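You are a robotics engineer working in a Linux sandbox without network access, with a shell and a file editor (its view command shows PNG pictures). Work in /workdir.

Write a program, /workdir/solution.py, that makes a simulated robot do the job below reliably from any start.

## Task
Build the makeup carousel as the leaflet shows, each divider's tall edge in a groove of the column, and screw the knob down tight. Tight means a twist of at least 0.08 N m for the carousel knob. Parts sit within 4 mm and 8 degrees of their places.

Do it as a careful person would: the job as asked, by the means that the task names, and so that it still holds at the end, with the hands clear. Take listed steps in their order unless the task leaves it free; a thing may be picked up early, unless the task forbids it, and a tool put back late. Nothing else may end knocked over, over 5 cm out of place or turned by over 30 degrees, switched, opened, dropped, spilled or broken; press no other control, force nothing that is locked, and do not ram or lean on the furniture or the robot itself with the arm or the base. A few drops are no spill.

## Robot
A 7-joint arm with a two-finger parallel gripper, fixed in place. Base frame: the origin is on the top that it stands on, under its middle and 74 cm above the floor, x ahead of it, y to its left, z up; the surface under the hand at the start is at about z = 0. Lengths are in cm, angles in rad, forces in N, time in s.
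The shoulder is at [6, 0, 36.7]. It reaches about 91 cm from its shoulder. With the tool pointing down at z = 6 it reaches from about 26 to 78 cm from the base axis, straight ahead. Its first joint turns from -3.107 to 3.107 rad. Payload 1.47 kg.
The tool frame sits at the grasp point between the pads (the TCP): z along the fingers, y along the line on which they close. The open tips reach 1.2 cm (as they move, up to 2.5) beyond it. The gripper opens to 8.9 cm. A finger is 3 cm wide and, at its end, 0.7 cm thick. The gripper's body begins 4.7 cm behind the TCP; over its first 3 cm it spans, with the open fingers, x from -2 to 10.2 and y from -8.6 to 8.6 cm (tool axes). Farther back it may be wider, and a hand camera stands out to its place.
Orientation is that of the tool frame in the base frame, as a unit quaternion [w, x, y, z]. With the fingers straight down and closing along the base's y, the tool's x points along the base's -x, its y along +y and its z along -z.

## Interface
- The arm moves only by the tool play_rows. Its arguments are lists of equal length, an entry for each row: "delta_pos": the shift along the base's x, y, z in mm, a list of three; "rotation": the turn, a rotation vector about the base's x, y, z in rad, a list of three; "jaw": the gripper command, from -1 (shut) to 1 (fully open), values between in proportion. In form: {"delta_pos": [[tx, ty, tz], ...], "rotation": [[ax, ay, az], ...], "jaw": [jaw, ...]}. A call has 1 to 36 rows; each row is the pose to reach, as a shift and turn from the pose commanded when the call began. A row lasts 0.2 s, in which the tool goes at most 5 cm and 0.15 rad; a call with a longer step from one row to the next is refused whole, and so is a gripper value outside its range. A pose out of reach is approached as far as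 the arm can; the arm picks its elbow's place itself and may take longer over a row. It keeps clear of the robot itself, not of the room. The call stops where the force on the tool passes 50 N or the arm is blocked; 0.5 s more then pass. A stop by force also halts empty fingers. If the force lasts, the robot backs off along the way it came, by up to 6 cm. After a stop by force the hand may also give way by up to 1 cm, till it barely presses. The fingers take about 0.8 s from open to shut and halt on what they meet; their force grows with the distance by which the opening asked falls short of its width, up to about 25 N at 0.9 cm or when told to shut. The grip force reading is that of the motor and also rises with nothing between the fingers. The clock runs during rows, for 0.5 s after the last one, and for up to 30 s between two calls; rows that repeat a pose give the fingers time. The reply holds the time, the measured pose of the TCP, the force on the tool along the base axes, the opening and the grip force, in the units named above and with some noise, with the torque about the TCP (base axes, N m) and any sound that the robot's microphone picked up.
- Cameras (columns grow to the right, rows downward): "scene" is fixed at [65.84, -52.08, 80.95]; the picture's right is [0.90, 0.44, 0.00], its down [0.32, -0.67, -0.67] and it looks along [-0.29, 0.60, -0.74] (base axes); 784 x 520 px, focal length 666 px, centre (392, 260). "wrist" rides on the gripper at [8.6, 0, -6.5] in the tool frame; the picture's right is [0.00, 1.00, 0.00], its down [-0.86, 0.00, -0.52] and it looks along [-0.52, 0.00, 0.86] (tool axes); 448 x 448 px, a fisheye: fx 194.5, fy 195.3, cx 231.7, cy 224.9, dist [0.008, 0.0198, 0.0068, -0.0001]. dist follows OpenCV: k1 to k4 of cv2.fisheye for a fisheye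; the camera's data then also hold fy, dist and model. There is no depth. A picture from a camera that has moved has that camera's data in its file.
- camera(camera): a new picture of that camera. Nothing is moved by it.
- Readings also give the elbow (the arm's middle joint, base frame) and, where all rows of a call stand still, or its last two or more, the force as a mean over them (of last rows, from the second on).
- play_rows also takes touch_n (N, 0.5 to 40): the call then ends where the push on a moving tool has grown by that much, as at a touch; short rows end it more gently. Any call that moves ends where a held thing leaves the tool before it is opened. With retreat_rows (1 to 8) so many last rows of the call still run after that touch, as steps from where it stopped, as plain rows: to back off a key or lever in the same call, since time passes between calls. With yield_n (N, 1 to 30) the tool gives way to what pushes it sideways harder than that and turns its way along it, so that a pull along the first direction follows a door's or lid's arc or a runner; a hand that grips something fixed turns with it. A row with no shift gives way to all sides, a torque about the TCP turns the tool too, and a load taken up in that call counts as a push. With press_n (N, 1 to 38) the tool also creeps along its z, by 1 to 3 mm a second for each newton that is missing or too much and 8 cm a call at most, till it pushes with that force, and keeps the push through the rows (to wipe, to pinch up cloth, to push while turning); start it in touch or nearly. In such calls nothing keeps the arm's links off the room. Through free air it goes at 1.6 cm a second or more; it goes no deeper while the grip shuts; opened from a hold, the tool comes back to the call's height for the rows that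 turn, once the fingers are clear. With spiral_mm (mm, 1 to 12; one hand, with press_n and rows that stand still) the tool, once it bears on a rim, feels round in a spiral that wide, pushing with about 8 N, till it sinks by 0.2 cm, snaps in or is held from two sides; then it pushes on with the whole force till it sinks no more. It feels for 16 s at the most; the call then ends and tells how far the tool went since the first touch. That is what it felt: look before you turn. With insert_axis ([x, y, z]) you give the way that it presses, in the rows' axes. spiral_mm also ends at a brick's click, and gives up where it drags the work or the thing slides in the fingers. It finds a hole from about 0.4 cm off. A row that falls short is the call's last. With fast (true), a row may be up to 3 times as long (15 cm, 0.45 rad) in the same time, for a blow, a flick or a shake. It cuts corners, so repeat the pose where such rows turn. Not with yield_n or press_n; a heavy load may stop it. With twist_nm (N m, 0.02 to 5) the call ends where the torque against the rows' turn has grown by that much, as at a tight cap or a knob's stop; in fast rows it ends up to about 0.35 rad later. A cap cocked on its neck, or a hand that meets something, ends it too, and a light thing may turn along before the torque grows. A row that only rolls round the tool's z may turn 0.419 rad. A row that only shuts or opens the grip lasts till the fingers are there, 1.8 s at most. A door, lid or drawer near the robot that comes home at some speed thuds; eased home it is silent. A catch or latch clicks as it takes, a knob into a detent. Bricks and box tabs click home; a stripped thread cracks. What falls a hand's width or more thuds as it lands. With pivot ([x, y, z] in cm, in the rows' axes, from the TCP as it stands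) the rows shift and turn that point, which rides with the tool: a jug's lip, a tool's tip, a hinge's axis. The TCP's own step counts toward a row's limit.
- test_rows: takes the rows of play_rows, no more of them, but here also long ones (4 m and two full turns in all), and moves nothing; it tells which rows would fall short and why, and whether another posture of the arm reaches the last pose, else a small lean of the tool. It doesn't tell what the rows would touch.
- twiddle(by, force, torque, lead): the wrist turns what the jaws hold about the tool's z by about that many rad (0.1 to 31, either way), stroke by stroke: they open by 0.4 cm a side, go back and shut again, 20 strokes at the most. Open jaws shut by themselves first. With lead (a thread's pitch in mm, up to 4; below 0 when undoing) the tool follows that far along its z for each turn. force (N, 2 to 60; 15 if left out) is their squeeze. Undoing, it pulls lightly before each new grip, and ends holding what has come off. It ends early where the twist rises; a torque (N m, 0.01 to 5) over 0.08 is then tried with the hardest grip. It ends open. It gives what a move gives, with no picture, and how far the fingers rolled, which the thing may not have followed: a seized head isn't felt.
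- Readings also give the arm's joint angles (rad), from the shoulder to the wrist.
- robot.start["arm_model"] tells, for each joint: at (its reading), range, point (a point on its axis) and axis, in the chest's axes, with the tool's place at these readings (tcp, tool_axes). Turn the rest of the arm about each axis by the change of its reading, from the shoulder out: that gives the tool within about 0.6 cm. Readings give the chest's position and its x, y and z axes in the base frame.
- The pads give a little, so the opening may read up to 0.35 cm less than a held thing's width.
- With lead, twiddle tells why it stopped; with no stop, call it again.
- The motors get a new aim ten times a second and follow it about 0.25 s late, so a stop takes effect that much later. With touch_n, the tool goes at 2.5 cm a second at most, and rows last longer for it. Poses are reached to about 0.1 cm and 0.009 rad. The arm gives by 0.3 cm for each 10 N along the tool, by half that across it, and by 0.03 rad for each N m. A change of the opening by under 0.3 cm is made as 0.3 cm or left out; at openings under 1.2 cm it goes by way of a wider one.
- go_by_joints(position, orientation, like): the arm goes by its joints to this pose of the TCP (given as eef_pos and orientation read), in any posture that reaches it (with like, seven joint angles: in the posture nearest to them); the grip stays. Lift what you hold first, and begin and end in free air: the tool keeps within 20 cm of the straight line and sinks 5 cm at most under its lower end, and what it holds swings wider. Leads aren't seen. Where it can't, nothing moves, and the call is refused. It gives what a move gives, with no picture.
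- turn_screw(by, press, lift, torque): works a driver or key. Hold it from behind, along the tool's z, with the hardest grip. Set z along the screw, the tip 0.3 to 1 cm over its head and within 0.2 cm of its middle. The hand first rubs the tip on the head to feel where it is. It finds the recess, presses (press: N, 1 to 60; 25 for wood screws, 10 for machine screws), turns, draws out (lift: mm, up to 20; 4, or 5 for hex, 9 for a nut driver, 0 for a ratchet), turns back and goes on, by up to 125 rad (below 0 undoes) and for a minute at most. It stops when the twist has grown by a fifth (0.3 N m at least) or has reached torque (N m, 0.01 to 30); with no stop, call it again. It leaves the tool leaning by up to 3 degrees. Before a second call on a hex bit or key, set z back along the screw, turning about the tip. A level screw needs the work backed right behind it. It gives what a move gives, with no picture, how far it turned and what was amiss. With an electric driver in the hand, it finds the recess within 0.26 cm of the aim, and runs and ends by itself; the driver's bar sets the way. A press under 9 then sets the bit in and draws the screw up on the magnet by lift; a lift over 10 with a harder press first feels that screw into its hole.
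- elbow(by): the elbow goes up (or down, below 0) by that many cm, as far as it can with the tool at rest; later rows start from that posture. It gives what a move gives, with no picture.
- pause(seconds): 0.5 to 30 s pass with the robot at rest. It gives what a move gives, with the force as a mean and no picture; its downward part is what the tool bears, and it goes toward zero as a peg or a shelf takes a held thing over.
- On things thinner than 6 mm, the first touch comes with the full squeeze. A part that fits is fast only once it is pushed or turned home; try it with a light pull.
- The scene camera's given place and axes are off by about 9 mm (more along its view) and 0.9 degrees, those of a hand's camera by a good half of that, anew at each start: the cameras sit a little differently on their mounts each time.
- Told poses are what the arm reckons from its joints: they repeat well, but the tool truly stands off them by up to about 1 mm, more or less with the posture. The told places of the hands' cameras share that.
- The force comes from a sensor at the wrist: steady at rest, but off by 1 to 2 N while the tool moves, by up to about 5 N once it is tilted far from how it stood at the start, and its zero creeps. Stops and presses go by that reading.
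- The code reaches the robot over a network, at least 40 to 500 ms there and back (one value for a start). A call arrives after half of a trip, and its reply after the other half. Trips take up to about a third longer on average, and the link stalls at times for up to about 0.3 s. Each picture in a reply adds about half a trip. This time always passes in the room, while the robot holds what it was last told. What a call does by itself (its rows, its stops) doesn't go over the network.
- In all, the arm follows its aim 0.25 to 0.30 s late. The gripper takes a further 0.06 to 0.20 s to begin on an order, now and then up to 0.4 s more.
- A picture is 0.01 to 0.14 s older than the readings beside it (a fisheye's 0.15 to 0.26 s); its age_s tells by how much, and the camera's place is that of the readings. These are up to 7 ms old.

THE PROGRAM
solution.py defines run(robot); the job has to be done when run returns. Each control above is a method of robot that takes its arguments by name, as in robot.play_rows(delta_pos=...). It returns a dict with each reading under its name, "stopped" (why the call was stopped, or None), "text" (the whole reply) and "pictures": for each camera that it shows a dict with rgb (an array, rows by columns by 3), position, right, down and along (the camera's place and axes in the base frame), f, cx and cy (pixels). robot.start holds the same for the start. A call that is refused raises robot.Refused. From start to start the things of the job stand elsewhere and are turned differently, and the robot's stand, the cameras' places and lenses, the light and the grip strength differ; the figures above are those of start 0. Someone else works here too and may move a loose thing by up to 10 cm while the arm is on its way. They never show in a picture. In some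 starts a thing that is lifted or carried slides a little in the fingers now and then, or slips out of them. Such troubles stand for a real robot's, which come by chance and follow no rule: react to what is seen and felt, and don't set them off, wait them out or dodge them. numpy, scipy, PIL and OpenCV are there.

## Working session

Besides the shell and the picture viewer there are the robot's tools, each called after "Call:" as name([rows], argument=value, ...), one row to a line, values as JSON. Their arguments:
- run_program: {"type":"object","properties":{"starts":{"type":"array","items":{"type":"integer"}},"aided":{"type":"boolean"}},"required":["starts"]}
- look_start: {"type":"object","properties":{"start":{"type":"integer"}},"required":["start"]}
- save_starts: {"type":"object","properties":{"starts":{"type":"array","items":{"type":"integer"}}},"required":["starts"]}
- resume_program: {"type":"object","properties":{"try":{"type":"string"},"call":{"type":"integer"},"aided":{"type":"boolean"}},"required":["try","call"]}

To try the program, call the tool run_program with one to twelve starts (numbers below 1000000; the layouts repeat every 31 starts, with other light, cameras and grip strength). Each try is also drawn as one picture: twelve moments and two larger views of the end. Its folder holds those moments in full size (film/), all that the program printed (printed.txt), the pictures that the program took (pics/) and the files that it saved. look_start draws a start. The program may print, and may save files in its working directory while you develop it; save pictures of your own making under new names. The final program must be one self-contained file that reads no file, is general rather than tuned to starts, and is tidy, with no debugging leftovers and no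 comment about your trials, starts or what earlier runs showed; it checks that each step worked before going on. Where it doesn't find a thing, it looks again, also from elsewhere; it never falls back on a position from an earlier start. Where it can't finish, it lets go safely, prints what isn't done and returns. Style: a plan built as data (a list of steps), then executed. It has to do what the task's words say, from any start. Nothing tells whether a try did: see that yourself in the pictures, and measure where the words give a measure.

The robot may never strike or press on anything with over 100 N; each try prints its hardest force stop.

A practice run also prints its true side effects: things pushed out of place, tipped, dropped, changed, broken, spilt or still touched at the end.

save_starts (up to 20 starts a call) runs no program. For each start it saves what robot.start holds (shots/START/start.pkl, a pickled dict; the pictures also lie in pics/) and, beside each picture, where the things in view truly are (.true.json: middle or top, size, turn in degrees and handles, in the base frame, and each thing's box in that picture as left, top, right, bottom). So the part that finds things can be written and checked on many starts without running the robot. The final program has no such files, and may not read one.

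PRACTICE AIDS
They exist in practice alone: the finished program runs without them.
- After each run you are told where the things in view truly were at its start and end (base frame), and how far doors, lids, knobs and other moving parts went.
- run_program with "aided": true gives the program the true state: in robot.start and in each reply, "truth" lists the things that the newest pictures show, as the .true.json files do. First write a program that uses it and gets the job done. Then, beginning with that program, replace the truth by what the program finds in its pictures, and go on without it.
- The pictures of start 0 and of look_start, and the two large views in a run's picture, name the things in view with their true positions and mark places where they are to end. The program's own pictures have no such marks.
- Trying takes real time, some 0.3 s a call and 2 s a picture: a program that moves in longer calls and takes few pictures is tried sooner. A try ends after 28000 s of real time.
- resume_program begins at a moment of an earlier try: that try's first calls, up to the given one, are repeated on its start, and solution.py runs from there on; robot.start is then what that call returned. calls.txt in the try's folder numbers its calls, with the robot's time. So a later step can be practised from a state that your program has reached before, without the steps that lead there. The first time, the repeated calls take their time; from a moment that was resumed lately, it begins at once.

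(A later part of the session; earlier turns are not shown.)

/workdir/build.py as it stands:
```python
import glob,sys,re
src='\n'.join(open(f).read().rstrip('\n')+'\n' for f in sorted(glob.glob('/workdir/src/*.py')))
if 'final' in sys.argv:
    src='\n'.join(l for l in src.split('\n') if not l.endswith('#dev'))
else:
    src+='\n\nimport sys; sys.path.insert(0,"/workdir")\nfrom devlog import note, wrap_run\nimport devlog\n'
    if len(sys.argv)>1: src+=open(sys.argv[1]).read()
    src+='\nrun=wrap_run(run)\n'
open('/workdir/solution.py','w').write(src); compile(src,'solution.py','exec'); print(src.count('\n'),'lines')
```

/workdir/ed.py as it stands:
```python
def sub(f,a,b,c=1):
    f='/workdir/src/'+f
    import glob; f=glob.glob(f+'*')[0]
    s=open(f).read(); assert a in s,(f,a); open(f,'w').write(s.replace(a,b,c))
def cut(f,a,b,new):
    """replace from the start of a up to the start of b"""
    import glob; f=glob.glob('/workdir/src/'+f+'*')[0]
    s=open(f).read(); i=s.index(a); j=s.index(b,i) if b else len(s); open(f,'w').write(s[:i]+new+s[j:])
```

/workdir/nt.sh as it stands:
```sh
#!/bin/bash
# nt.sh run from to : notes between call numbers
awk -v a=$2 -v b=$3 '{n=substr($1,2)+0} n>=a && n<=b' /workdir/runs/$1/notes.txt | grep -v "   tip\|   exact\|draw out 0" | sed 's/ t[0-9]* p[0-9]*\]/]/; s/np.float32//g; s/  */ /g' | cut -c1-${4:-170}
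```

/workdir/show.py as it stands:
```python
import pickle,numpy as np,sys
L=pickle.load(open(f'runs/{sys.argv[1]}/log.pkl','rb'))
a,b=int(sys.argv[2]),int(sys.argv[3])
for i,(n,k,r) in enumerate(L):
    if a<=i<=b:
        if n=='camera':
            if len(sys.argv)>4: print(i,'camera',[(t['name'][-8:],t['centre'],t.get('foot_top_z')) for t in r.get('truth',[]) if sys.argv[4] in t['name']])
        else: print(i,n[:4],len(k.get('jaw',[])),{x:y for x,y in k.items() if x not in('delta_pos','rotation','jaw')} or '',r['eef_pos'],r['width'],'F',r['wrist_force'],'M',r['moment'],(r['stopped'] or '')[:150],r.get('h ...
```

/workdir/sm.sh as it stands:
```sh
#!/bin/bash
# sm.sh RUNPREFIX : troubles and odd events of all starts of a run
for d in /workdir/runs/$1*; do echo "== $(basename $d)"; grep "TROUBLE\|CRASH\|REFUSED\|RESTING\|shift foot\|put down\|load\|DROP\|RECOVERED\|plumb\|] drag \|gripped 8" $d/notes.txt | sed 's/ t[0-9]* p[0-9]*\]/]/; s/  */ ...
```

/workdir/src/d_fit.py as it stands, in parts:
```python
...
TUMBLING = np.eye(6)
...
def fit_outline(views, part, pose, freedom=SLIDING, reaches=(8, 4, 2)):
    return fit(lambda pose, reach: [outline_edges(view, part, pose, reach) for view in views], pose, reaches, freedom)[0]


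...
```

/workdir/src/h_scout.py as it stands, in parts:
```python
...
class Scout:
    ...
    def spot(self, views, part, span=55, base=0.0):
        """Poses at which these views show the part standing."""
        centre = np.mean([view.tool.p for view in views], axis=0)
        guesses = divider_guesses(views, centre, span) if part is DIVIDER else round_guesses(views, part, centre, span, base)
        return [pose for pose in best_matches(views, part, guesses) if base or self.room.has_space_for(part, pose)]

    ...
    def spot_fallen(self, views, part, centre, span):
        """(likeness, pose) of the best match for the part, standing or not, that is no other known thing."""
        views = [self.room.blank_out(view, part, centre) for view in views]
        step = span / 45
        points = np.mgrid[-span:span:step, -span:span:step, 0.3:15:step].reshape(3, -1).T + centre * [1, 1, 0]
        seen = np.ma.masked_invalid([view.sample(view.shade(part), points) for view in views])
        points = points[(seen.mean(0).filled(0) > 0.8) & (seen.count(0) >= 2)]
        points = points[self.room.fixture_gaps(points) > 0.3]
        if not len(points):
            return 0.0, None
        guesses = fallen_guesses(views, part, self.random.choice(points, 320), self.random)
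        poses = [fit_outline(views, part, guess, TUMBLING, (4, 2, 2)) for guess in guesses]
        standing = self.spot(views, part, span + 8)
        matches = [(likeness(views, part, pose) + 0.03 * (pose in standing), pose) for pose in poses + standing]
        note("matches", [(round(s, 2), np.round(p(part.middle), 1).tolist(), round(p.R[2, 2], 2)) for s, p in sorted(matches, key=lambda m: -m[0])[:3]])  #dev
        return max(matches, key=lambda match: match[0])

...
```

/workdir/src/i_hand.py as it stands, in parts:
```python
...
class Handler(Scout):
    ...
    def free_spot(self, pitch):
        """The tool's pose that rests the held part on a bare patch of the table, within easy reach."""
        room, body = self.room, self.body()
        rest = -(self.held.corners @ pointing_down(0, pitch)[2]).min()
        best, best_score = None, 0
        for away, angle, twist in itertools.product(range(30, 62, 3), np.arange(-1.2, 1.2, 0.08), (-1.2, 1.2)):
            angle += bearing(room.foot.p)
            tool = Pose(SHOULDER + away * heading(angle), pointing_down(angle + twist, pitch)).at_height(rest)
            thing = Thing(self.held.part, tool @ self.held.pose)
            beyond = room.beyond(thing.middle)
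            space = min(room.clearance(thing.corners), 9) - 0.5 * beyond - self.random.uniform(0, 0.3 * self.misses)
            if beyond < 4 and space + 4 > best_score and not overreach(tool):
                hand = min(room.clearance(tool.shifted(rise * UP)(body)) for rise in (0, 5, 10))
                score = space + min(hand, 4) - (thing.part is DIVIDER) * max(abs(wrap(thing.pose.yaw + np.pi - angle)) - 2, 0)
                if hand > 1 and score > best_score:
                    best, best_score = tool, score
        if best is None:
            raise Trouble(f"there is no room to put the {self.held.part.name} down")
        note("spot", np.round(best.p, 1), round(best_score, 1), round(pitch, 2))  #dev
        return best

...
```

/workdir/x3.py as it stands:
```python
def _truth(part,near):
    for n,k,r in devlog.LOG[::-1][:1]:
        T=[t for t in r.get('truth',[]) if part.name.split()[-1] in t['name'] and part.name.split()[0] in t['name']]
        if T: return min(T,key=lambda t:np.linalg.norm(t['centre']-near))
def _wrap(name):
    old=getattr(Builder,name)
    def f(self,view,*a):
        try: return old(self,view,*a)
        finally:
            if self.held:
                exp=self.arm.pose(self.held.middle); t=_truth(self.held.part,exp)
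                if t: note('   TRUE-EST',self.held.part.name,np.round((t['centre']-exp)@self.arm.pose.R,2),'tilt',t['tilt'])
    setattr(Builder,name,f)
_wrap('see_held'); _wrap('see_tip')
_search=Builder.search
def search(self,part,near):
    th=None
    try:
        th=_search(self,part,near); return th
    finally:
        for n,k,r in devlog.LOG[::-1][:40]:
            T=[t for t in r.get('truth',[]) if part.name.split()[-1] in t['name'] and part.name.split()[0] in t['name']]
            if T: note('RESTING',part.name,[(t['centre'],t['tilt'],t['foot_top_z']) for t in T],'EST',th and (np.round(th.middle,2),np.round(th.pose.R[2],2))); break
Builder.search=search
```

```bash
cd /workdir && cat src/c_view.py src/d_fit.py
```

```text
# ---------------------------------------------------------------- pictures

def ramp(values, low, high):
    return np.clip((values - low) / (high - low), 0, 1).astype(np.float32)


class View:
    """One wrist picture: its fisheye geometry and how much each pixel has the parts' colours."""

    def __init__(self, picture, tool, width, mount):
        self.tool, self.width = tool, width
        self.told = Pose(picture["position"], np.c_[picture["right"], picture["down"], picture["along"]])
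        self.focal = np.array([picture["f"], picture["fy"]])
        self.centre = np.array([picture["cx"], picture["cy"]])
        self.lens = np.r_[picture["dist"][::-1], 1.0]
        self.rgb = rgb = picture["rgb"].astype(np.float32)
        self.light = (rgb / 255) ** 2.2

        # The gripper's grey body at the picture's lower edge serves as the white reference.
        logs = np.log(cv2.GaussianBlur(rgb, (0, 0), 0.7) + 4)
        logs -= np.median(logs[434:445, 195:255], axis=(0, 1))
        red, yellow = logs[..., 0] - logs[..., 1], logs[..., 1] - logs[..., 2]
        self.blush = red - yellow
        self.glare = ramp(rgb[..., 0], 243, 252)
        gold = ramp(yellow - red, 0.08, 0.22)
        beside_gold = cv2.dilate(cv2.blur(gold, (3, 3)), np.ones((15, 15), np.uint8))
        self.shades = {
            "pink": ramp(self.blush, 0.12, 0.32),
            "gold": np.maximum(gold, self.glare * beside_gold),
            "white": ramp(abs(red) + abs(yellow), 0.22, 0.12) * ramp(logs.mean(2), -0.55, -0.3),
        }
        self.use_mount(mount)

    def use_mount(self, mount):
        """Corrects the camera's told place, and marks the pixels that the hand leaves clear."""
        self.camera = self.told.nudged(mount)
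        rows, columns = np.indices(self.glare.shape)
        body_edge = self.pixels(self.tool([3.8, 0, -4.6]))
        lowest = np.where(abs(columns - body_edge[0]) < 50, body_edge[1] - 8, 335)
        self.clear = (np.hypot(rows - 223.5, columns - 223.5) < 217) & (rows < lowest)
        fingers = [self.tool(points * [1, side, 1]) for points in finger_points(self.width) for side in (1, -1)]
        self.clear = self.without(fingers).clear

    def without(self, bodies, but=()):
        """This view with the bodies, each given by points that span it, blanked out, but for those before them."""
        blank = np.zeros(self.clear.shape, np.uint8)
        for points, value in [(points, 1) for points in bodies] + [(points, 0) for points in but]:
            cv2.fillConvexPoly(blank, cv2.convexHull(np.round(self.pixels(points)).astype(np.int32)), value)
        view = copy.copy(self)
        view.clear = self.clear & (cv2.dilate(blank, np.ones((5, 5), np.uint8)) == 0)
        return view

    def pixels(self, points):
        local = (np.asarray(points, float) - self.camera.p) @ self.camera.R
        off_axis = np.hypot(local[..., 0], local[..., 1]) + 1e-9
        angle = np.arctan2(off_axis, local[..., 2])
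        scale = angle * np.polyval(self.lens, angle ** 2) / off_axis
        return local[..., :2] * scale[..., None] * self.focal + self.centre

    def rays(self, pixels):
        plane = (np.asarray(pixels, float) - self.centre) / self.focal
        angle = bent = np.linalg.norm(plane, axis=-1, keepdims=True) + 1e-9
        for _ in range(12):
            angle = bent / np.polyval(self.lens, angle ** 2)
        return np.concatenate([plane * np.sin(angle) / bent, np.cos(angle)], -1) @ self.camera.R.T

    def sample(self, image, points):
        """The image's values at these points of the room; NaN where they are out of sight."""
        u, v = np.moveaxis(self.pixels(points), -1, 0)
        return ndimage.map_coordinates(np.where(self.clear, image, np.nan), [v, u], order=1, cval=np.nan)

    def shade(self, part):
        return self.shades[part.colour]


# ---------------------------------------------------------------- fitting shapes to pictures

@dataclass
class Edges:
    """Points of a model, and where a picture shows the edges that belong to them."""
    view: View
    points: np.ndarray
    found: np.ndarray
    normals: np.ndarray

    def misfit(self, pose):
        return ((self.view.pixels(pose(self.points)) - self.found) * self.normals).sum(1)


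def find_edges(view, image, pose, points, tangents, reach):
    """The steepest outward fall (in a colour image: change) within reach pixels of each point."""
    at = view.pixels(pose(points))
    normals = (view.pixels(pose(points + 0.01 * tangents)) - at)[:, ::-1] * [-1, 1]
    normals /= np.linalg.norm(normals, axis=1, keepdims=True) + 1e-12
    steps = np.arange(-reach - 1, reach + 1.01, 0.25)
    probes = (at[:, None] + steps[:, None] * normals[:, None]).astype(np.float32)
    slope = 4 * ndimage.gaussian_filter1d(cv2.remap(image, probes, None, cv2.INTER_CUBIC), 2, axis=1, order=1)
    slope = np.linalg.norm(slope, axis=2) if image.ndim == 3 else -slope
    peak = np.argmax(slope[:, 4:-4], axis=1) + 4
    before, top, after = (slope[np.arange(len(at)), peak + k] for k in (-1, 0, 1))
    offset = steps[peak] + 0.125 * (before - after) / np.minimum(before - 2 * top + after, -1e-9)
    good = (top >= np.maximum(before, after)) & (top > max(0.25 * np.percentile(top, 70), 0.006))
    good &= view.sample(view.glare, pose(points)) >= 0
    return Edges(view, points[good], (at + offset[:, None] * normals)[good], normals[good])


def outline(view, part, pose):
    """Points and tangents, in the part's frame, along its silhouette."""
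    sights = pose(part.corners) - view.camera.p
    ahead = sights.mean(0) / np.linalg.norm(sights.mean(0))
    right = np.cross(ahead, [0.6, 0.7, 0.39])
    plane = sights @ np.c_[right, np.cross(ahead, right)] / (sights @ ahead)[:, None]
    ring = part.corners[cv2.convexHull(100 * plane.astype(np.float32), clockwise=True, returnPoints=False)[:, 0]]
    sides = np.roll(ring, -1, axis=0) - ring
    lengths = np.linalg.norm(view.pixels(pose(ring + sides)) - view.pixels(pose(ring)), axis=1)
    marks = np.arange(0.5, 80) / 80 * lengths.sum()
    side = np.searchsorted(np.cumsum(lengths), marks)
    share = 1 - (np.cumsum(lengths)[side] - marks) / lengths[side]
    return ring[side] + share[:, None] * sides[side], sides[side] / np.linalg.norm(sides[side], axis=1)[:, None]


# The ways in which a fitted thing may move: rows of a shift and a turn, in the base's axes.
TUMBLING = np.eye(6)
FLOATING = TUMBLING[[0, 1, 2, 5]]
SLIDING = TUMBLING[[0, 1, 5]]


def fit(gather, pose, reaches, freedom=SLIDING):
    """Moves a pose onto the edges that gather(pose, reach) finds; also gives their share that fits."""
    share = 0.0
    for reach in reaches:
        found = gather(pose, reach)
        if sum(len(edges.points) for edges in found) < 8:
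            return pose, 0.0

        def misfit(x):
            moved, blur = pose.moved(x[1:] @ freedom), 0.6 * np.tanh(x[0])
            return np.concatenate([edges.misfit(moved) + blur for edges in found] + [x[:1], 0.2 * x[1:]])

        result = least_squares(misfit, np.zeros(1 + len(freedom)), loss="cauchy", f_scale=0.2 * reach, max_nfev=15)
        pose, share = pose.moved(result.x[1:] @ freedom), np.mean(abs(result.fun) < 0.6)
    return pose, share


def outline_edges(view, part, pose, reach):
    return find_edges(view, view.shade(part), pose, *outline(view, part, pose), reach)


def fit_outline(views, part, pose, freedom=SLIDING, reaches=(8, 4, 2)):
    return fit(lambda pose, reach: [outline_edges(view, part, pose, reach) for view in views], pose, reaches, freedom)[0]


def likeness(views, part, pose):
    """1 where the part's colour fills its silhouette and ends there, 0 or less where nothing shows."""
    scores = []
    for view in views:
        shape = np.zeros(view.clear.shape, np.uint8)
        corners = view.pixels(pose(outline(view, part, pose)[0]))
        cv2.fillPoly(shape, [np.round(corners * 16).astype(np.int32)], 1, shift=4)
        near, far = (cv2.dilate(shape, np.ones((size, size), np.uint8)) for size in (3, 9))
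        body, border = (shape > 0) & view.clear, (far > near) & view.clear
        if body.sum() > 0.4 * shape.sum() and border.any():
            scores.append(view.shade(part)[body].mean() - view.shade(part)[border].mean())
    return np.mean(scores) if scores else 0.0


def rim_edges(view, part, pose, reach):
    """Edges of a round part's top rim, where that stands out against what lies below."""
    points, tangents = circle(part.radius, part.height, 90 if part.radius > 3 else 30)
    if part.colour == "white":
        usable = ((pose.inverse()(view.camera.p) - points) * np.cross(tangents, UP)).sum(1) < 0
    else:
        usable = ~(view.sample(view.glare, pose(points * [0.95, 0.95, 1])) > 0.5) | (part is not FOOT)
    channel = view.light[..., 1 if part.colour == "gold" else 2].copy()
    return find_edges(view, channel, pose, points[usable], tangents[usable], reach)


def fit_rim(view, part, pose, freedom=SLIDING):
    return fit(lambda pose, reach: [rim_edges(view, part, pose, reach)], pose, (3, 1.5), freedom)


def column_marks():
    """Points and tangents along the column's top rim and the sides of its grooves; one is along x."""
    rim, along_rim = circle(COLUMN.radius, COLUMN.height, 60)
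    sides = np.array([(r, y, COLUMN.height) for r in np.linspace(1.05, 1.85, 8) for y in (-0.23, 0.23)])
    points = np.vstack([rim[2:19], sides])
    tangents = np.vstack([along_rim[2:19], np.tile([1.0, 0, 0], (len(sides), 1))])
    turns = [turn(UP * angle).T for angle in GROOVES]
    return np.vstack([points @ each for each in turns]), np.vstack([tangents @ each for each in turns])


def fit_column(view, pose):
    """The column's exact place and the direction of its grooves, seen from above."""
    pose = fit(lambda pose, reach: [find_edges(view, view.light, pose, *circle(COLUMN.radius, COLUMN.height), reach)],
               pose, (2.5,), SLIDING[:2])[0]
    rings = pose([circle(radius, COLUMN.height, 180)[0] for radius in np.linspace(1.1, 1.8, 6)])
    colours = np.nan_to_num([view.sample(view.rgb[..., channel], rings) for channel in range(3)])
    contrast = np.linalg.norm(colours - ndimage.median_filter(colours, (1, 1, 33), mode="wrap"), axis=0)
    profile = ndimage.uniform_filter1d(np.sqrt(contrast).reshape(-1, 60).mean(0), 9, mode="wrap")
    pose = pose.moved([0, 0, 0, 0, 0, wrap(profile.argmax() * np.pi / 30) / 3])
    return fit(lambda pose, reach: [find_edges(view, view.light, pose, *column_marks(), reach)], pose, (2, 1.5, 1.5))


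def fit_held(view, part, pose):
    """The column or knob between the fingers, from its top rim and the near side of its lower edge."""
    ahead, beside = view.tool.R[:, 0], view.tool.R[:, 1]
    rim, foot = circle(part.radius, part.height, 48), np.array(circle(part.corners[0, 0], 0))
    foot = foot[:, foot[0] @ pose.R.T @ ahead > 0.6 * part.corners[0, 0]]
    slides = np.array([x * ahead - z * UP for x in np.arange(-0.8, 0.81, 0.07) for z in np.arange(-0.4, 2.4, 0.07)])

    def along(image, points):
        return np.nan_to_num(view.sample(image, pose(points) + slides[:, None])).mean(1)

    gold = ndimage.gaussian_filter(view.shade(part), 1.5)
    slope = np.sqrt(ndimage.gaussian_gradient_magnitude(view.rgb[..., 1], 1.2))
    far = rim[0][rim[0] @ pose.R.T @ ahead < -0.5 * part.radius]
    score = along(slope, rim[0]) + sum(along(gold, arc * [0.8, 0.8, 1]) - along(gold, arc * [1.2, 1.2, 1])
                                       for arc in (far, foot[0]))
    tipping = [np.r_[np.cross(axis, -UP * part.height), axis] / 10 for axis in (ahead, beside)]

    def gather(pose, reach):
        return [find_edges(view, view.rgb / 255, pose, *rim, min(reach, 2.5)),
                find_edges(view, view.shade(part) if reach > 3 else view.rgb / 255, pose, *foot, reach)]

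    freedom = np.vstack([TUMBLING[:3]] + tipping * (part is COLUMN))
    return fit(gather, pose.shifted(slides[score.argmax()]), (8, 3, 1.5), freedom)


def calibrate(views, marks, mount, reaches, trust):
    """The camera mount with which round marks stand at the same places in all views.

    marks: (part, pose, the views that show it); trust: how firmly the given mount is kept.
    Gives the mount, the marks' poses and the share of the edges that fit.
    """
    x = np.r_[mount, np.ravel([[*pose.p[:2], 0] for _, pose, _ in marks])]

    def unpack(x):
        for view in views:
            view.camera = view.told.nudged(x[:6])
        return [Pose([px, py, 0]) for px, py, _ in x[6:].reshape(-1, 3)]

    def misfit(x):
        gaps = [edges.misfit(pose) + blur for pose, blur, seen in zip(unpack(x), x[8::3], found) for edges in seen]
        return np.concatenate(gaps + [x[8::3], (x[:6] - mount) * trust * [1, 1, 1, 50, 50, 50]])

    for reach in reaches:
        found = [[(outline_edges if reach > 3 else rim_edges)(view, part, pose, reach) for view in seen_in]
                 for (part, _, seen_in), pose in zip(marks, unpack(x))]
        result = least_squares(misfit, x, loss="cauchy", f_scale=0.15 * reach, x_scale="jac", max_nfev=20)
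        x = result.x
    for view in views:
        view.use_mount(x[:6])
    return x[:6], unpack(x), np.mean(abs(result.fun) < 0.5)


def find_hole(view, expected):
    """The ray to the middle of the dark hole that lies near the expected point, or None."""
    column, row = np.round(view.pixels(expected)).astype(int)
    grey = view.light.mean(2)
    smooth = ndimage.gaussian_filter(grey, 1.2)
    floor = cv2.morphologyEx(smooth, cv2.MORPH_CLOSE, cv2.getStructuringElement(cv2.MORPH_ELLIPSE, (21, 21)))
    rows, columns = np.indices(grey.shape)
    depth = (1 - smooth / (floor + 1e-4)) * (np.hypot(rows - row, columns - column) < 30)
    depth *= cv2.blur(view.shades["white"], (21, 21)) > 0.5
    if depth.max() < 0.35:
        return None
    labels, _ = ndimage.label(depth > depth.max() / 2)
    hole = ndimage.binary_dilation(labels == labels.flat[depth.argmax()], iterations=2)
    return view.rays(ndimage.center_of_mass(np.clip(depth - 0.3 * depth.max(), 0, None) * hole)[::-1])


def find_tip(view, pose):
    """The ray to the lower end of a held divider's tall edge, seen against the white dish, or None."""
    across, along = np.arange(-0.9, 0.91, 0.03), np.arange(4, -6.5, -0.1)
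    strip = np.nan_to_num(view.sample(view.blush, pose(np.stack(np.meshgrid([0], across, along), -1)[:, 0])).T)
    strip = np.clip(strip - np.percentile(strip, 20, axis=1, keepdims=True).clip(-0.03), 0, None)
    strength = ndimage.uniform_filter1d(strip, 13).max(1)
    end = np.argmin(np.convolve(strength, np.repeat([1, -1], 8), "valid")) + 8
    rows = slice(max(end - 35, 0), end - 4)
    if np.median(strength[rows]) < max(0.1, 2 * np.median(strength[end + 4:end + 14])):
        return None
    weights = np.clip(strip[rows] - 0.4 * strip[rows].max(1, keepdims=True), 1e-6, None)
    middle = np.polyfit(along[rows], weights @ across / weights.sum(1), 1)
    return unit(pose([0, np.polyval(middle, along[end]), along[end]]) - view.camera.p)
```

```bash
cd /workdir && python - <<'E'
from ed import *
sub('i_',"itertools.product(range(30, 62, 3), np.arange(-1.2, 1.2, 0.08), (-1.2, 1.2))","itertools.product(range(30, 56, 3), np.arange(-1.2, 1.2, 0.08), (-1.2, 1.2))")
sub('h_',"""        poses = [fit_outline(views, part, guess, TUMBLING, (4, 2, 2)) for guess in guesses]
        standing = self.spot(views, part, span + 8)
""","""        standing = self.spot(views, part, span + 8)
        poses = [fit_outline(views, part, guess, TUMBLING, (4, 2, 2)) for guess in guesses + standing]
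""")
E
python build.py x3.py
```

```text
1862 lines
```

Call:
run_program(starts=[8,21,29,5,12,13,14,15], aided=true)

```text
start 8: the program ran to its end; ended at 800 s after 340 calls; force stops 0; side effects: none; picture: runs/030_start8/film.png
truly, at the start (base frame, cm): carousel foot middle [47.3, 3.3, 7.1], turned 83.0 degrees; large carousel dish middle [24.4, 15.4, 1.4], turned -176.0 degrees; grooved column middle [29.4, 33.8, 5.0], turned -142.0 degrees; carousel divider middle [69.0, 15.7, 5.4], turned -86.0 degrees; carousel divider middle [74.0, 16.0, 5.4], turned -86.0 degrees; carousel divider middle [79.0, 16.3, 5.4], turned -86.0 degrees; small carousel dish middle [45.6, 30.3, 1.2], turned 30.0 degrees; carousel knob middle [66.6, 4.9, 1.7], turned 69.0 degrees; leaflet middle [47.1, 51.5, 13.3], turned 0.0 degrees
truly, at the end (base frame, cm): large carousel dish middle [47.3, 3.3, 3.2], turned 154.0 degrees; carousel divider middle [48.8, -1.5, 7.0], turned -73.0 degrees; carousel divider middle [50.7, 7.0, 7.0], turned 48.0 degrees; small carousel dish middle [47.3, 3.2, 13.4], turned -3.0 degrees; carousel knob middle [47.4, 3.3, 14.7], turned 69.0 degrees; slotted block middle [73.8, 16.0, 1.1], turned 3.0 degrees
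put the second divider in a groove: it slipped out of the fingers
The carousel is built and its knob is tight.

start 21: the program ran to its end; ended at 1272 s after 472 calls; force stops 0; side effects: none; picture: runs/030_start21/film.png
truly, at the start (base frame, cm): carousel foot middle [52.6, -17.3, 7.1], turned 74.0 degrees; large carousel dish middle [28.3, -10.7, 1.4], turned 156.0 degrees; grooved column middle [43.0, 11.5, 5.0], turned -143.0 degrees; carousel divider middle [72.5, -7.9, 5.4], turned -111.0 degrees; carousel divider middle [77.2, -9.7, 5.4], turned -111.0 degrees; carousel divider middle [81.8, -11.5, 5.4], turned -111.0 degrees; small carousel dish middle [77.2, 6.2, 1.2], turned -62.0 degrees; carousel knob middle [57.9, 7.3, 1.7], turned -45.0 degrees; leaflet middle [49.7, 26.3, 13.3], turned 0.0 degrees
truly, at the end (base frame, cm): large carousel dish middle [52.7, -17.3, 3.2], turned 153.0 degrees; carousel divider middle [48.7, -14.1, 7.0], turned 139.0 degrees; carousel divider middle [52.0, -22.3, 7.0], turned -95.0 degrees; small carousel dish middle [52.6, -17.4, 13.4], turned -122.0 degrees; carousel knob middle [52.6, -17.3, 14.7], turned -68.0 degrees; slotted block middle [76.9, -9.6, 1.1], turned -21.0 degrees
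put the third divider in a groove: the hand met something on its way down
put the third divider in a groove: the divider was no longer where it had been
put the third divider in a groove: it slipped out of the fingers
put the small dish over the rod: it slipped out of the fingers
The carousel is built and its knob is tight.

start 29: the program ran to its end; ended at 793 s after 356 calls; force stops 0; side effects: none; picture: runs/030_start29/film.png
truly, at the start (base frame, cm): carousel foot middle [42.4, 25.3, 7.1], turned 132.0 degrees; large carousel dish middle [30.8, 0.5, 1.4], turned -163.0 degrees; grooved column middle [28.0, 32.0, 5.0], turned -32.0 degrees; carousel divider middle [62.2, 29.9, 5.4], turned -48.0 degrees; carousel divider middle [65.9, 33.2, 5.4], turned -48.0 degrees; carousel divider middle [69.6, 36.5, 5.4], turned -48.0 degrees; small carousel dish middle [54.8, 46.7, 1.2], turned 4.0 degrees; carousel knob middle [20.8, 26.4, 1.7], turned -115.0 degrees; leaflet middle [20.9, 47.7, 13.3], turned 49.0 degrees
truly, at the end (base frame, cm): large carousel dish middle [42.3, 25.3, 3.2], turned -173.0 degrees; grooved column middle [42.3, 25.2, 7.2], turned -12.0 degrees; carousel divider middle [37.4, 23.7, 7.0], turned -162.0 degrees; carousel divider middle [46.0, 21.8, 7.0], turned -43.0 degrees; carousel divider middle [43.5, 30.1, 7.0], turned 77.0 degrees; small carousel dish middle [42.3, 25.3, 13.4], turned -3.0 degrees; carousel knob middle [42.3, 25.3, 14.7], turned -58.0 degrees; slotted block middle [65.6, 33.0, 1.1], turned 43.0 degrees; leaflet middle [20.9, 47.7, 13.3], turned 49.0 degrees
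put the large dish over the rod: the large dish has moved
put the large dish over the rod: the large dish was no longer where it had been
put the third divider in a groove: the fingers met something on the way to the divider
put the third divider in a groove: the arm was stopped (None)
The carousel is built and its knob is tight.

start 5: the program ran to its end; ended at 651 s after 270 calls; force stops 0; side effects: none; picture: runs/030_start5/film.png
truly, at the start (base frame, cm): carousel foot middle [33.7, -32.6, 7.1], turned -128.0 degrees; large carousel dish middle [27.9, -6.0, 1.4], turned 126.0 degrees; grooved column middle [50.4, -3.6, 5.0], turned 68.0 degrees; carousel divider middle [16.5, -39.8, 5.4], turned 164.0 degrees; carousel divider middle [15.2, -44.6, 5.4], turned 164.0 degrees; carousel divider middle [13.8, -49.4, 5.4], turned 164.0 degrees; small carousel dish middle [42.6, -57.1, 1.2], turned 10.0 degrees; carousel knob middle [46.5, -18.0, 1.7], turned 84.0 degrees; leaflet middle [64.1, -35.0, 13.3], turned -89.0 degrees
truly, at the end (base frame, cm): large carousel dish middle [33.8, -32.6, 3.2], turned 100.0 degrees; grooved column middle [33.7, -32.6, 7.2], turned 24.0 degrees; carousel divider middle [31.7, -27.9, 7.0], turned 113.0 degrees; carousel divider middle [30.7, -36.6, 7.0], turned -126.0 degrees; small carousel dish middle [33.8, -32.6, 13.4], turned 22.0 degrees; carousel knob middle [33.7, -32.6, 14.7], turned 126.0 degrees; slotted block middle [15.2, -44.6, 1.1], turned -106.0 degrees; leaflet middle [64.1, -35.0, 13.3], turned -89.0 degrees
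The carousel is built and its knob is tight.

start 12: the program ran to its end; ended at 708 s after 292 calls; force stops 0; side effects: none; picture: runs/030_start12/film.png
truly, at the start (base frame, cm): carousel foot middle [40.3, 2.4, 7.1], turned 140.0 degrees; large carousel dish middle [24.6, 24.4, 1.4], turned 164.0 degrees; grooved column middle [49.8, 10.6, 5.0], turned 7.0 degrees; carousel divider middle [42.5, -15.6, 5.4], turned -106.0 degrees; carousel divider middle [47.4, -17.0, 5.4], turned -106.0 degrees; carousel divider middle [52.2, -18.3, 5.4], turned -106.0 degrees; small carousel dish middle [58.4, -6.5, 1.2], turned -146.0 degrees; carousel knob middle [43.7, 18.6, 1.7], turned -107.0 degrees; slotted block middle [47.4, -17.0, 1.1], turned -16.0 degrees
truly, at the end (base frame, cm): large carousel dish middle [40.3, 2.3, 3.2], turned 56.0 degrees; carousel divider middle [35.5, 0.6, 7.0], turned -159.0 degrees; carousel divider middle [41.1, 7.3, 7.0], turned 80.0 degrees; carousel divider middle [44.1, -0.8, 7.0], turned -39.0 degrees; small carousel dish middle [40.3, 2.4, 13.4], turned -127.0 degrees; carousel knob middle [40.3, 2.4, 14.7], turned 148.0 degrees; slotted block middle [47.3, -16.9, 1.1], turned -15.0 degrees; leaflet middle [55.9, 28.5, 13.3], turned -44.0 degrees
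The carousel is built and its knob is tight.

start 13: the program ran to its end; ended at 798 s after 330 calls; force stops 0; side effects: none; picture: runs/030_start13/film.png
truly, at the start (base frame, cm): carousel foot middle [19.0, 39.8, 7.1], turned -87.0 degrees; large carousel dish middle [27.5, 60.7, 1.4], turned 94.0 degrees; grooved column middle [46.4, 56.4, 5.0], turned -120.0 degrees; carousel divider middle [23.0, 26.3, 5.4], turned -150.0 degrees; carousel divider middle [25.5, 22.0, 5.4], turned -150.0 degrees; carousel divider middle [28.0, 17.7, 5.4], turned -150.0 degrees; small carousel dish middle [44.8, 3.9, 1.2], turned 87.0 degrees; carousel knob middle [36.4, 34.6, 1.7], turned 14.0 degrees; slotted block middle [25.5, 22.0, 1.1], turned -60.0 degrees; leaflet middle [65.4, 36.7, 13.3], turned -88.0 degrees
truly, at the end (base frame, cm): large carousel dish middle [19.1, 39.8, 3.2], turned 96.0 degrees; carousel divider middle [16.8, 44.3, 7.0], turned 116.0 degrees; carousel divider middle [24.0, 39.3, 7.0], turned -5.0 degrees; carousel divider middle [16.1, 35.6, 7.0], turned -126.0 degrees; small carousel dish middle [19.0, 39.8, 13.4], turned 140.0 degrees; carousel knob middle [19.0, 39.8, 14.7], turned 89.0 degrees; slotted block middle [25.5, 22.1, 1.1], turned -60.0 degrees
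put the small dish over the rod: the small dish has moved
The carousel is built and its knob is tight.

start 14: the program ran to its end; ended at 828 s after 335 calls; force stops 0; side effects: none; picture: runs/030_start14/film.png
truly, at the start (base frame, cm): carousel foot middle [53.1, 8.7, 7.1], turned -26.0 degrees; large carousel dish middle [25.4, 16.7, 1.4], turned 154.0 degrees; grooved column middle [38.2, -6.6, 5.0], turned -100.0 degrees; carousel divider middle [50.0, -14.3, 5.4], turned -151.0 degrees; carousel divider middle [52.4, -18.6, 5.4], turned -151.0 degrees; carousel divider middle [54.9, -23.0, 5.4], turned -151.0 degrees; small carousel dish middle [74.0, -12.7, 1.2], turned -177.0 degrees; carousel knob middle [57.5, -9.6, 1.7], turned -32.0 degrees; slotted block middle [52.4, -18.6, 1.1], turned -61.0 degrees
truly, at the end (base frame, cm): large carousel dish middle [53.1, 8.7, 3.2], turned 125.0 degrees; carousel divider middle [48.5, 6.5, 7.0], turned -153.0 degrees; carousel divider middle [57.1, 5.8, 7.0], turned -34.0 degrees; small carousel dish middle [53.0, 8.7, 13.4], turned -164.0 degrees; carousel knob middle [53.1, 8.7, 14.7], turned -25.0 degrees; leaflet middle [69.9, 21.7, 13.3], turned -44.0 degrees; slotted block middle [52.4, -18.5, 1.1], turned -61.0 degrees
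put the small dish over the rod: it slipped out of the fingers
The carousel is built and its knob is tight.

start 15: the program ran to its end; ended at 972 s after 447 calls; force stops 0; side effects: none; picture: runs/030_start15/film.png
truly, at the start (base frame, cm): carousel foot middle [50.5, 4.3, 7.1], turned 161.0 degrees; large carousel dish middle [26.4, 14.9, 1.4], turned 121.0 degrees; grooved column middle [46.8, 21.7, 5.0], turned -57.0 degrees; carousel divider middle [54.8, -19.9, 5.4], turned -124.0 degrees; carousel divider middle [59.0, -22.7, 5.4], turned -124.0 degrees; carousel divider middle [63.2, -25.4, 5.4], turned -124.0 degrees; small carousel dish middle [69.9, -6.5, 1.2], turned -133.0 degrees; carousel knob middle [35.7, -21.8, 1.7], turned 173.0 degrees; slotted block middle [59.0, -22.7, 1.1], turned -34.0 degrees
truly, at the end (base frame, cm): large carousel dish middle [50.6, 4.3, 3.2], turned 104.0 degrees; carousel divider middle [50.5, 9.3, 7.0], turned 90.0 degrees; carousel divider middle [54.8, 1.7, 7.0], turned -31.0 degrees; small carousel dish middle [50.5, 4.3, 13.4], turned -125.0 degrees; carousel knob middle [50.6, 4.3, 14.7], turned -139.0 degrees; leaflet middle [63.0, 29.0, 13.3], turned -44.0 degrees; slotted block middle [58.9, -22.6, 1.1], turned -33.0 degrees
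put the third divider in a groove: it slipped out of the fingers
put the third divider in a groove: it slipped out of the fingers
The carousel is built and its knob is tight.
```

```bash
cd /workdir; ./sm.sh 030_start21 200; ./sm.sh 030_start29 200;  ./sm.sh 030_start15 200
```

```text
[200] gripped 8.25 [0.05 0.06 0.02]
[204] TROUBLE the hand met something on its way down
[208] put down [40. -2.81 2.05] [-0.002 0.007 1. ]
[237] EST (([35.42, -1.45, 0.2 ]), ([ 0., 1., -0.]))
[237] TROUBLE the divider was no longer where it had been
[254] gripped 8.25 [ 0.03 -0.01 0.02]
[256] TROUBLE it slipped out of the fingers
[278] EST (([ 43.96, -30.09, 0.2 ]), ([0., 1., 0.]))
[290] gripped 8.25 [-0.01 -0.02 0.03]
[296] put down [ 26.38 -25.78 0.19] [0.002 1. 0.006]
[313] gripped 8.25 [0.03 0.04 0.02]
[320] put down leaning [-0.02 -0. 0.38] twist 1.0
[369] TROUBLE it slipped out of the fingers
[391] RESTING small dish [([77.2, 6.0, 1.2], 0, [0.0, 2.4])] EST (([77.09, 5.77, 1.2 ]), ([0., 0., 1.]))
== 030_start29
[46] TROUBLE the large dish has moved
[73] RESTING large dish [([33.8, -5.2, 1.4], 0, [0.0, 2.8])] EST (([33.77, -5.31, 1.4 ]), ([0., 0., 1.]))
[73] TROUBLE the large dish was no longer where it had been
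[228] TROUBLE the fingers met something on the way to the divider
[230] TROUBLE the arm was stopped (None)
[262] load 2.73 [-0.6 -0.9 0.4]
[265] load 2.72 [-0.1 -0.7 0.5]
[268] load 2.72 [-0.9 -0.5 0.6]
[271] load 2.72 [0.4 1.5 0. ]
[274] load 2.72 [ 1.4 -0.5 0.3]
== 030_start15
[235] TROUBLE it slipped out of the fingers
[257] EST (([ 56.19, -11.88, 0.2 ]), ([0., 1., 0.]))
[269] gripped 8.25 [0.01 0.03 0.06]
[271] TROUBLE it slipped out of the fingers
[293] EST (([ 56.36, -11.56, 0.2 ]), ([0., 1., 0.]))
[306] gripped 8.25 [-0.04 -0.01 0.06]
[315] put down leaning [-0.03 -0.01 0.08] twist 1.5
```

View /workdir/runs/030_start21/film.png

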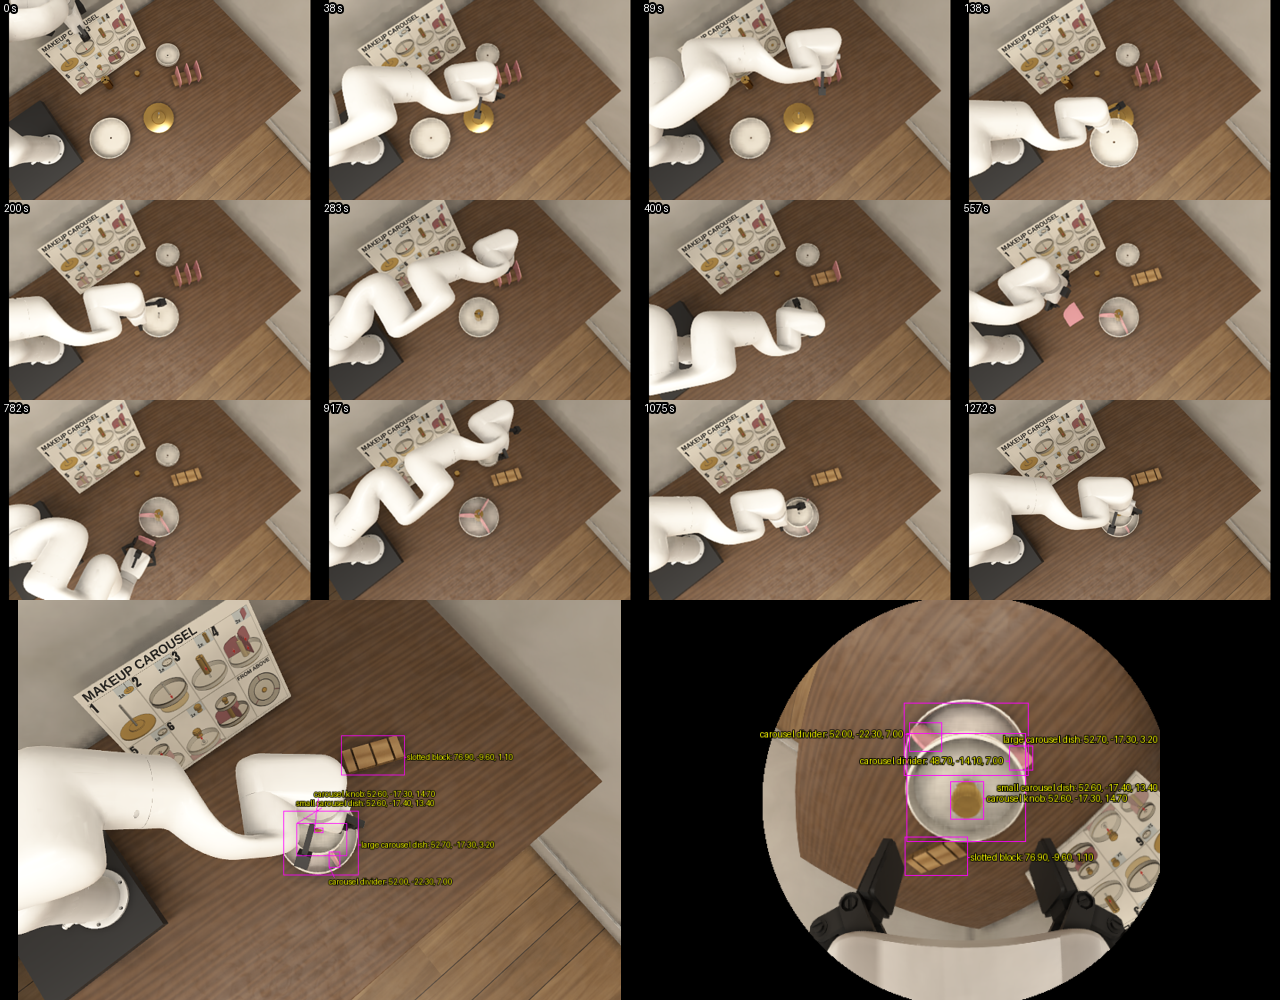

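```bash
cd /workdir && ./nt.sh 030_start21 186 212 200; python show.py 030_start21 198 210; echo; ./nt.sh 030_start29 214 262 200;  python show.py 030_start29 224 232
```

```text
[190] confirm divider [ 0.06 0. -0.2 ] 0.81
[190] STEP put the third divider in a groove
[190] grasp divider -6.08 (0, -4.1, 3.8) 0.94 False False twist -0.21
[194] examine divider [-0.21 0.21 -0. ] 0.89
[198] hover [-0.02 -0.04 0. ] 0.9
[200] gripped 8.25 [0.05 0.06 0.02]
[201] spot [35.8 -3.5 4.1] 12.8 0.94
[204] << play_rows the wrist leant on something, up to 13 N | stops so far: 1 | stopped in row 28: the arm was blocked; the commanded pose is now the measured one
[204] TROUBLE the hand met something on its way down
[205] << play_rows stops so far: 1
[205] STEP put the third divider in a groove
[205] spot [35.8 -3.5 4.1] 12.6 0.94
[206] << play_rows stops so far: 1
[207] << play_rows stops so far: 1
[208] << play_rows the wrist leant on something, up to 16 N | stops so far: 2 | stopped in row 8: the arm was blocked; the commanded pose is now the measured one
[208] put down [40. -2.81 2.05] [-0.002 0.007 1. ]
[209] << play_rows stops so far: 2
[210] << play_rows stops so far: 2
[211] << play_rows stops so far: 2
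[211] grasp divider 2.74 (-3.6, 0, 7.0) 0.0 True False twist 0.38
[212] << play_rows stops so far: 2
199 play 26 {'touch_n': 4} [81.35, -11.27, 4.64] 8.87 F [-0.7, 0.2, 0.4] M [-0.01, 0.0, 0.0]  
200 play 1  [81.35, -11.26, 4.67] 8.25 F [-0.7, -0.1, 0.4] M [0.02, -0.03, 0.03]  
201 play 6  [81.3, -11.29, 6.81] 8.25 F [-0.7, 0.2, -0.2] M [-0.01, -0.03, 0.0]  
202 play 36  [36.96, -3.66, 20.96] 8.25 F [-0.7, 0.3, -0.1] M [0.01, -0.04, 0.07]  
203 play 3  [35.87, -3.5, 20.95] 8.25 F [-0.4, 0.2, 0.0] M [0.03, -0.01, 0.04]  
204 play 28 {'touch_n': 5} [35.92, -3.45, 7.06] 8.25 F [-0.8, 0.0, -0.4] M [-0.01, -0.06, 0.09] stopped in row 28: the arm was blocked; the commanded pose is now the measured one 
205 play 15  [35.92, -3.51, 21.02] 8.25 F [-0.6, 0.1, -0.3] M [-0.01, -0.03, 0.06]  
206 play 2  [35.93, -3.51, 21.01] 8.25 F [-0.7, 0.4, -0.4] M [-0.04, -0.04, 0.07]  
207 play 28 {'touch_n': 5} [35.91, -3.45, 7.05] 8.25 F [-0.7, 0.0, -0.3] M [0.01, -0.04, 0.08]  
208 play 30 {'touch_n': 2.5} [35.94, -3.52, 6.11] 8.25 F [-0.7, 0.3, 0.0] M [0.02, -0.03, 0.09] stopped in row 8: the arm was blocked; the commanded pose is now the measured one 
209 play 1  [35.94, -3.53, 6.12] 8.87 F [-0.5, 0.2, 0.2] M [0.0, -0.02, 0.06]  
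210 play 4  [35.91, -3.53, 10.17] 8.87 F [-0.3, 0.0, 0.3] M [0.04, 0.0, 0.03]  

[219] confirm divider [ 0.03 0. -0.09] 0.81
[219] STEP put the third divider in a groove
[219] grasp divider -6.08 (0, -4.1, 3.8) 0.94 False False twist 0.22
[223] examine divider [-0.23 -0.07 -0. ] 0.9
[227] hover [ 0.02 -0.04 0. ] 0.91
[228] << play_rows the forearm leant on something, up to 37 N | hardest press of base, trunk or arm so far: 36 N
[228] TROUBLE the fingers met something on the way to the divider
[229] << play_rows the forearm leant on something, up to 36 N | hardest press of base, trunk or arm so far: 36 N
[230] << play_rows the forearm leant on something, up to 34 N | hardest press of base, trunk or arm so far: 36 N
[230] TROUBLE the arm was stopped (None)
[231] << play_rows hardest press of base, trunk or arm so far: 36 N
[232] << play_rows hardest press of base, trunk or arm so far: 36 N
[233] << play_rows hardest press of base, trunk or arm so far: 36 N
[234] << play_rows hardest press of base, trunk or arm so far: 36 N
[235] carousel large dish [-0.11 -0.05 -0.02] 1.0 0.76
[235] column [0.03 0.06 2.2 ] -0.0 0.96
[235] STEP put the third divider in a groove
[235] grasp divider 0.96 (-3.6, 0, 7.0) -0.47 True False twist 1.78
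[236] << play_rows hardest press of base, trunk or arm so far: 36 N
[237] << play_rows hardest press of base, trunk or arm so far: 36 N
[238] << play_rows hardest press of base, trunk or arm so far: 36 N
[239] examine divider [ 0.11 -0.21 0. ] 0.86
[240] << play_rows hardest press of base, trunk or arm so far: 36 N
[241] << play_rows hardest press of base, trunk or arm so far: 36 N
[242] << play_rows hardest press of base, trunk or arm so far: 36 N
[243] hover [-0.06 -0.06 0. ] 0.77
[244] << play_rows hardest press of base, trunk or arm so far: 36 N
[245] << play_rows hardest press of base, trunk or arm so far: 36 N
[245] gripped 0.41 [-0.02 -0.03 0.03]
[246] << play_rows hardest press of base, trunk or arm so far: 36 N
[247] << play_rows hardest press of base, trunk or arm so far: 36 N
[248] << play_rows hardest press of base, trunk or arm so far: 36 N
[249] << play_rows hardest press of base, trunk or arm so far: 36 N
[250] carousel large dish [ 0.02 -0.02 -0.04] 1.0 0.83
[250] column [0.01 0.06 2.2 ] 0.4 0.98
[251] << play_rows hardest press of base, trunk or arm so far: 36 N
[252] << play_rows hardest press of base, trunk or arm so far: 36 N
[253] << play_rows hardest press of base, trunk or arm so far: 36 N
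[254] tip [ 0. -0.02 -0.2 ]
[254] TRUE-EST divider [ 0. 0.03 -0.22] tilt 0
[254] carousel large dish [-0. -0.09 -0.03] 1.0 0.63
[254] column [0.01 0.05 2.2 ] -0.4 0.96
[255] << play_rows hardest press of base, trunk or arm so far: 36 N
[256] << play_rows hardest press of base, trunk or arm so far: 36 N
[257] << play_rows hardest press of base, trunk or arm so far: 36 N
[258] << play_rows hardest press of base, trunk or arm so far: 36 N
[258] entry False 0 10.51 False
[259] << play_rows hardest press of base, trunk or arm so far: 36 N
[259] down 5.66
[260] << play_rows hardest press of base, trunk or arm so far: 36 N
[260] pushed 0.88
[261] << play_rows hardest press of base, trunk or arm so far: 36 N
[262] << play_rows hardest press of base, trunk or arm so far: 36 N
[262] load 2.73 [-0.6 -0.9 0.4]
224 play 3  [69.18, 36.25, 17.89] 8.88 F [-1.8, 0.0, 0.1] M [0.0, -0.16, -0.12]  
225 play 7 {'touch_n': 5} [69.17, 36.27, 14.85] 8.88 F [-1.6, 0.1, 0.0] M [-0.01, -0.14, -0.11]  
226 play 1  [69.15, 36.27, 14.86] 8.88 F [-1.7, 0.1, 0.0] M [-0.02, -0.14, -0.12]  
228 play 26 {'touch_n': 4} [70.21, 35.92, 6.04] 8.88 F [-1.7, 0.1, -0.2] M [0.0, -0.16, -0.11]  
229 play 1  [70.23, 35.92, 6.03] 8.88 F [-1.8, 0.2, -0.1] M [0.01, -0.16, -0.13]  
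230 play 10  [69.15, 36.28, 16.47] 8.88 F [-1.7, 0.1, -0.1] M [-0.01, -0.16, -0.12]  
231 play 1  [69.16, 36.28, 16.47] 8.88 F [-1.7, 0.1, -0.3] M [0.01, -0.17, -0.13]  
232 play 2  [69.15, 36.25, 17.8] 8.88 F [-1.8, 0.0, -0.1] M [0.0, -0.16, -0.13]  
```

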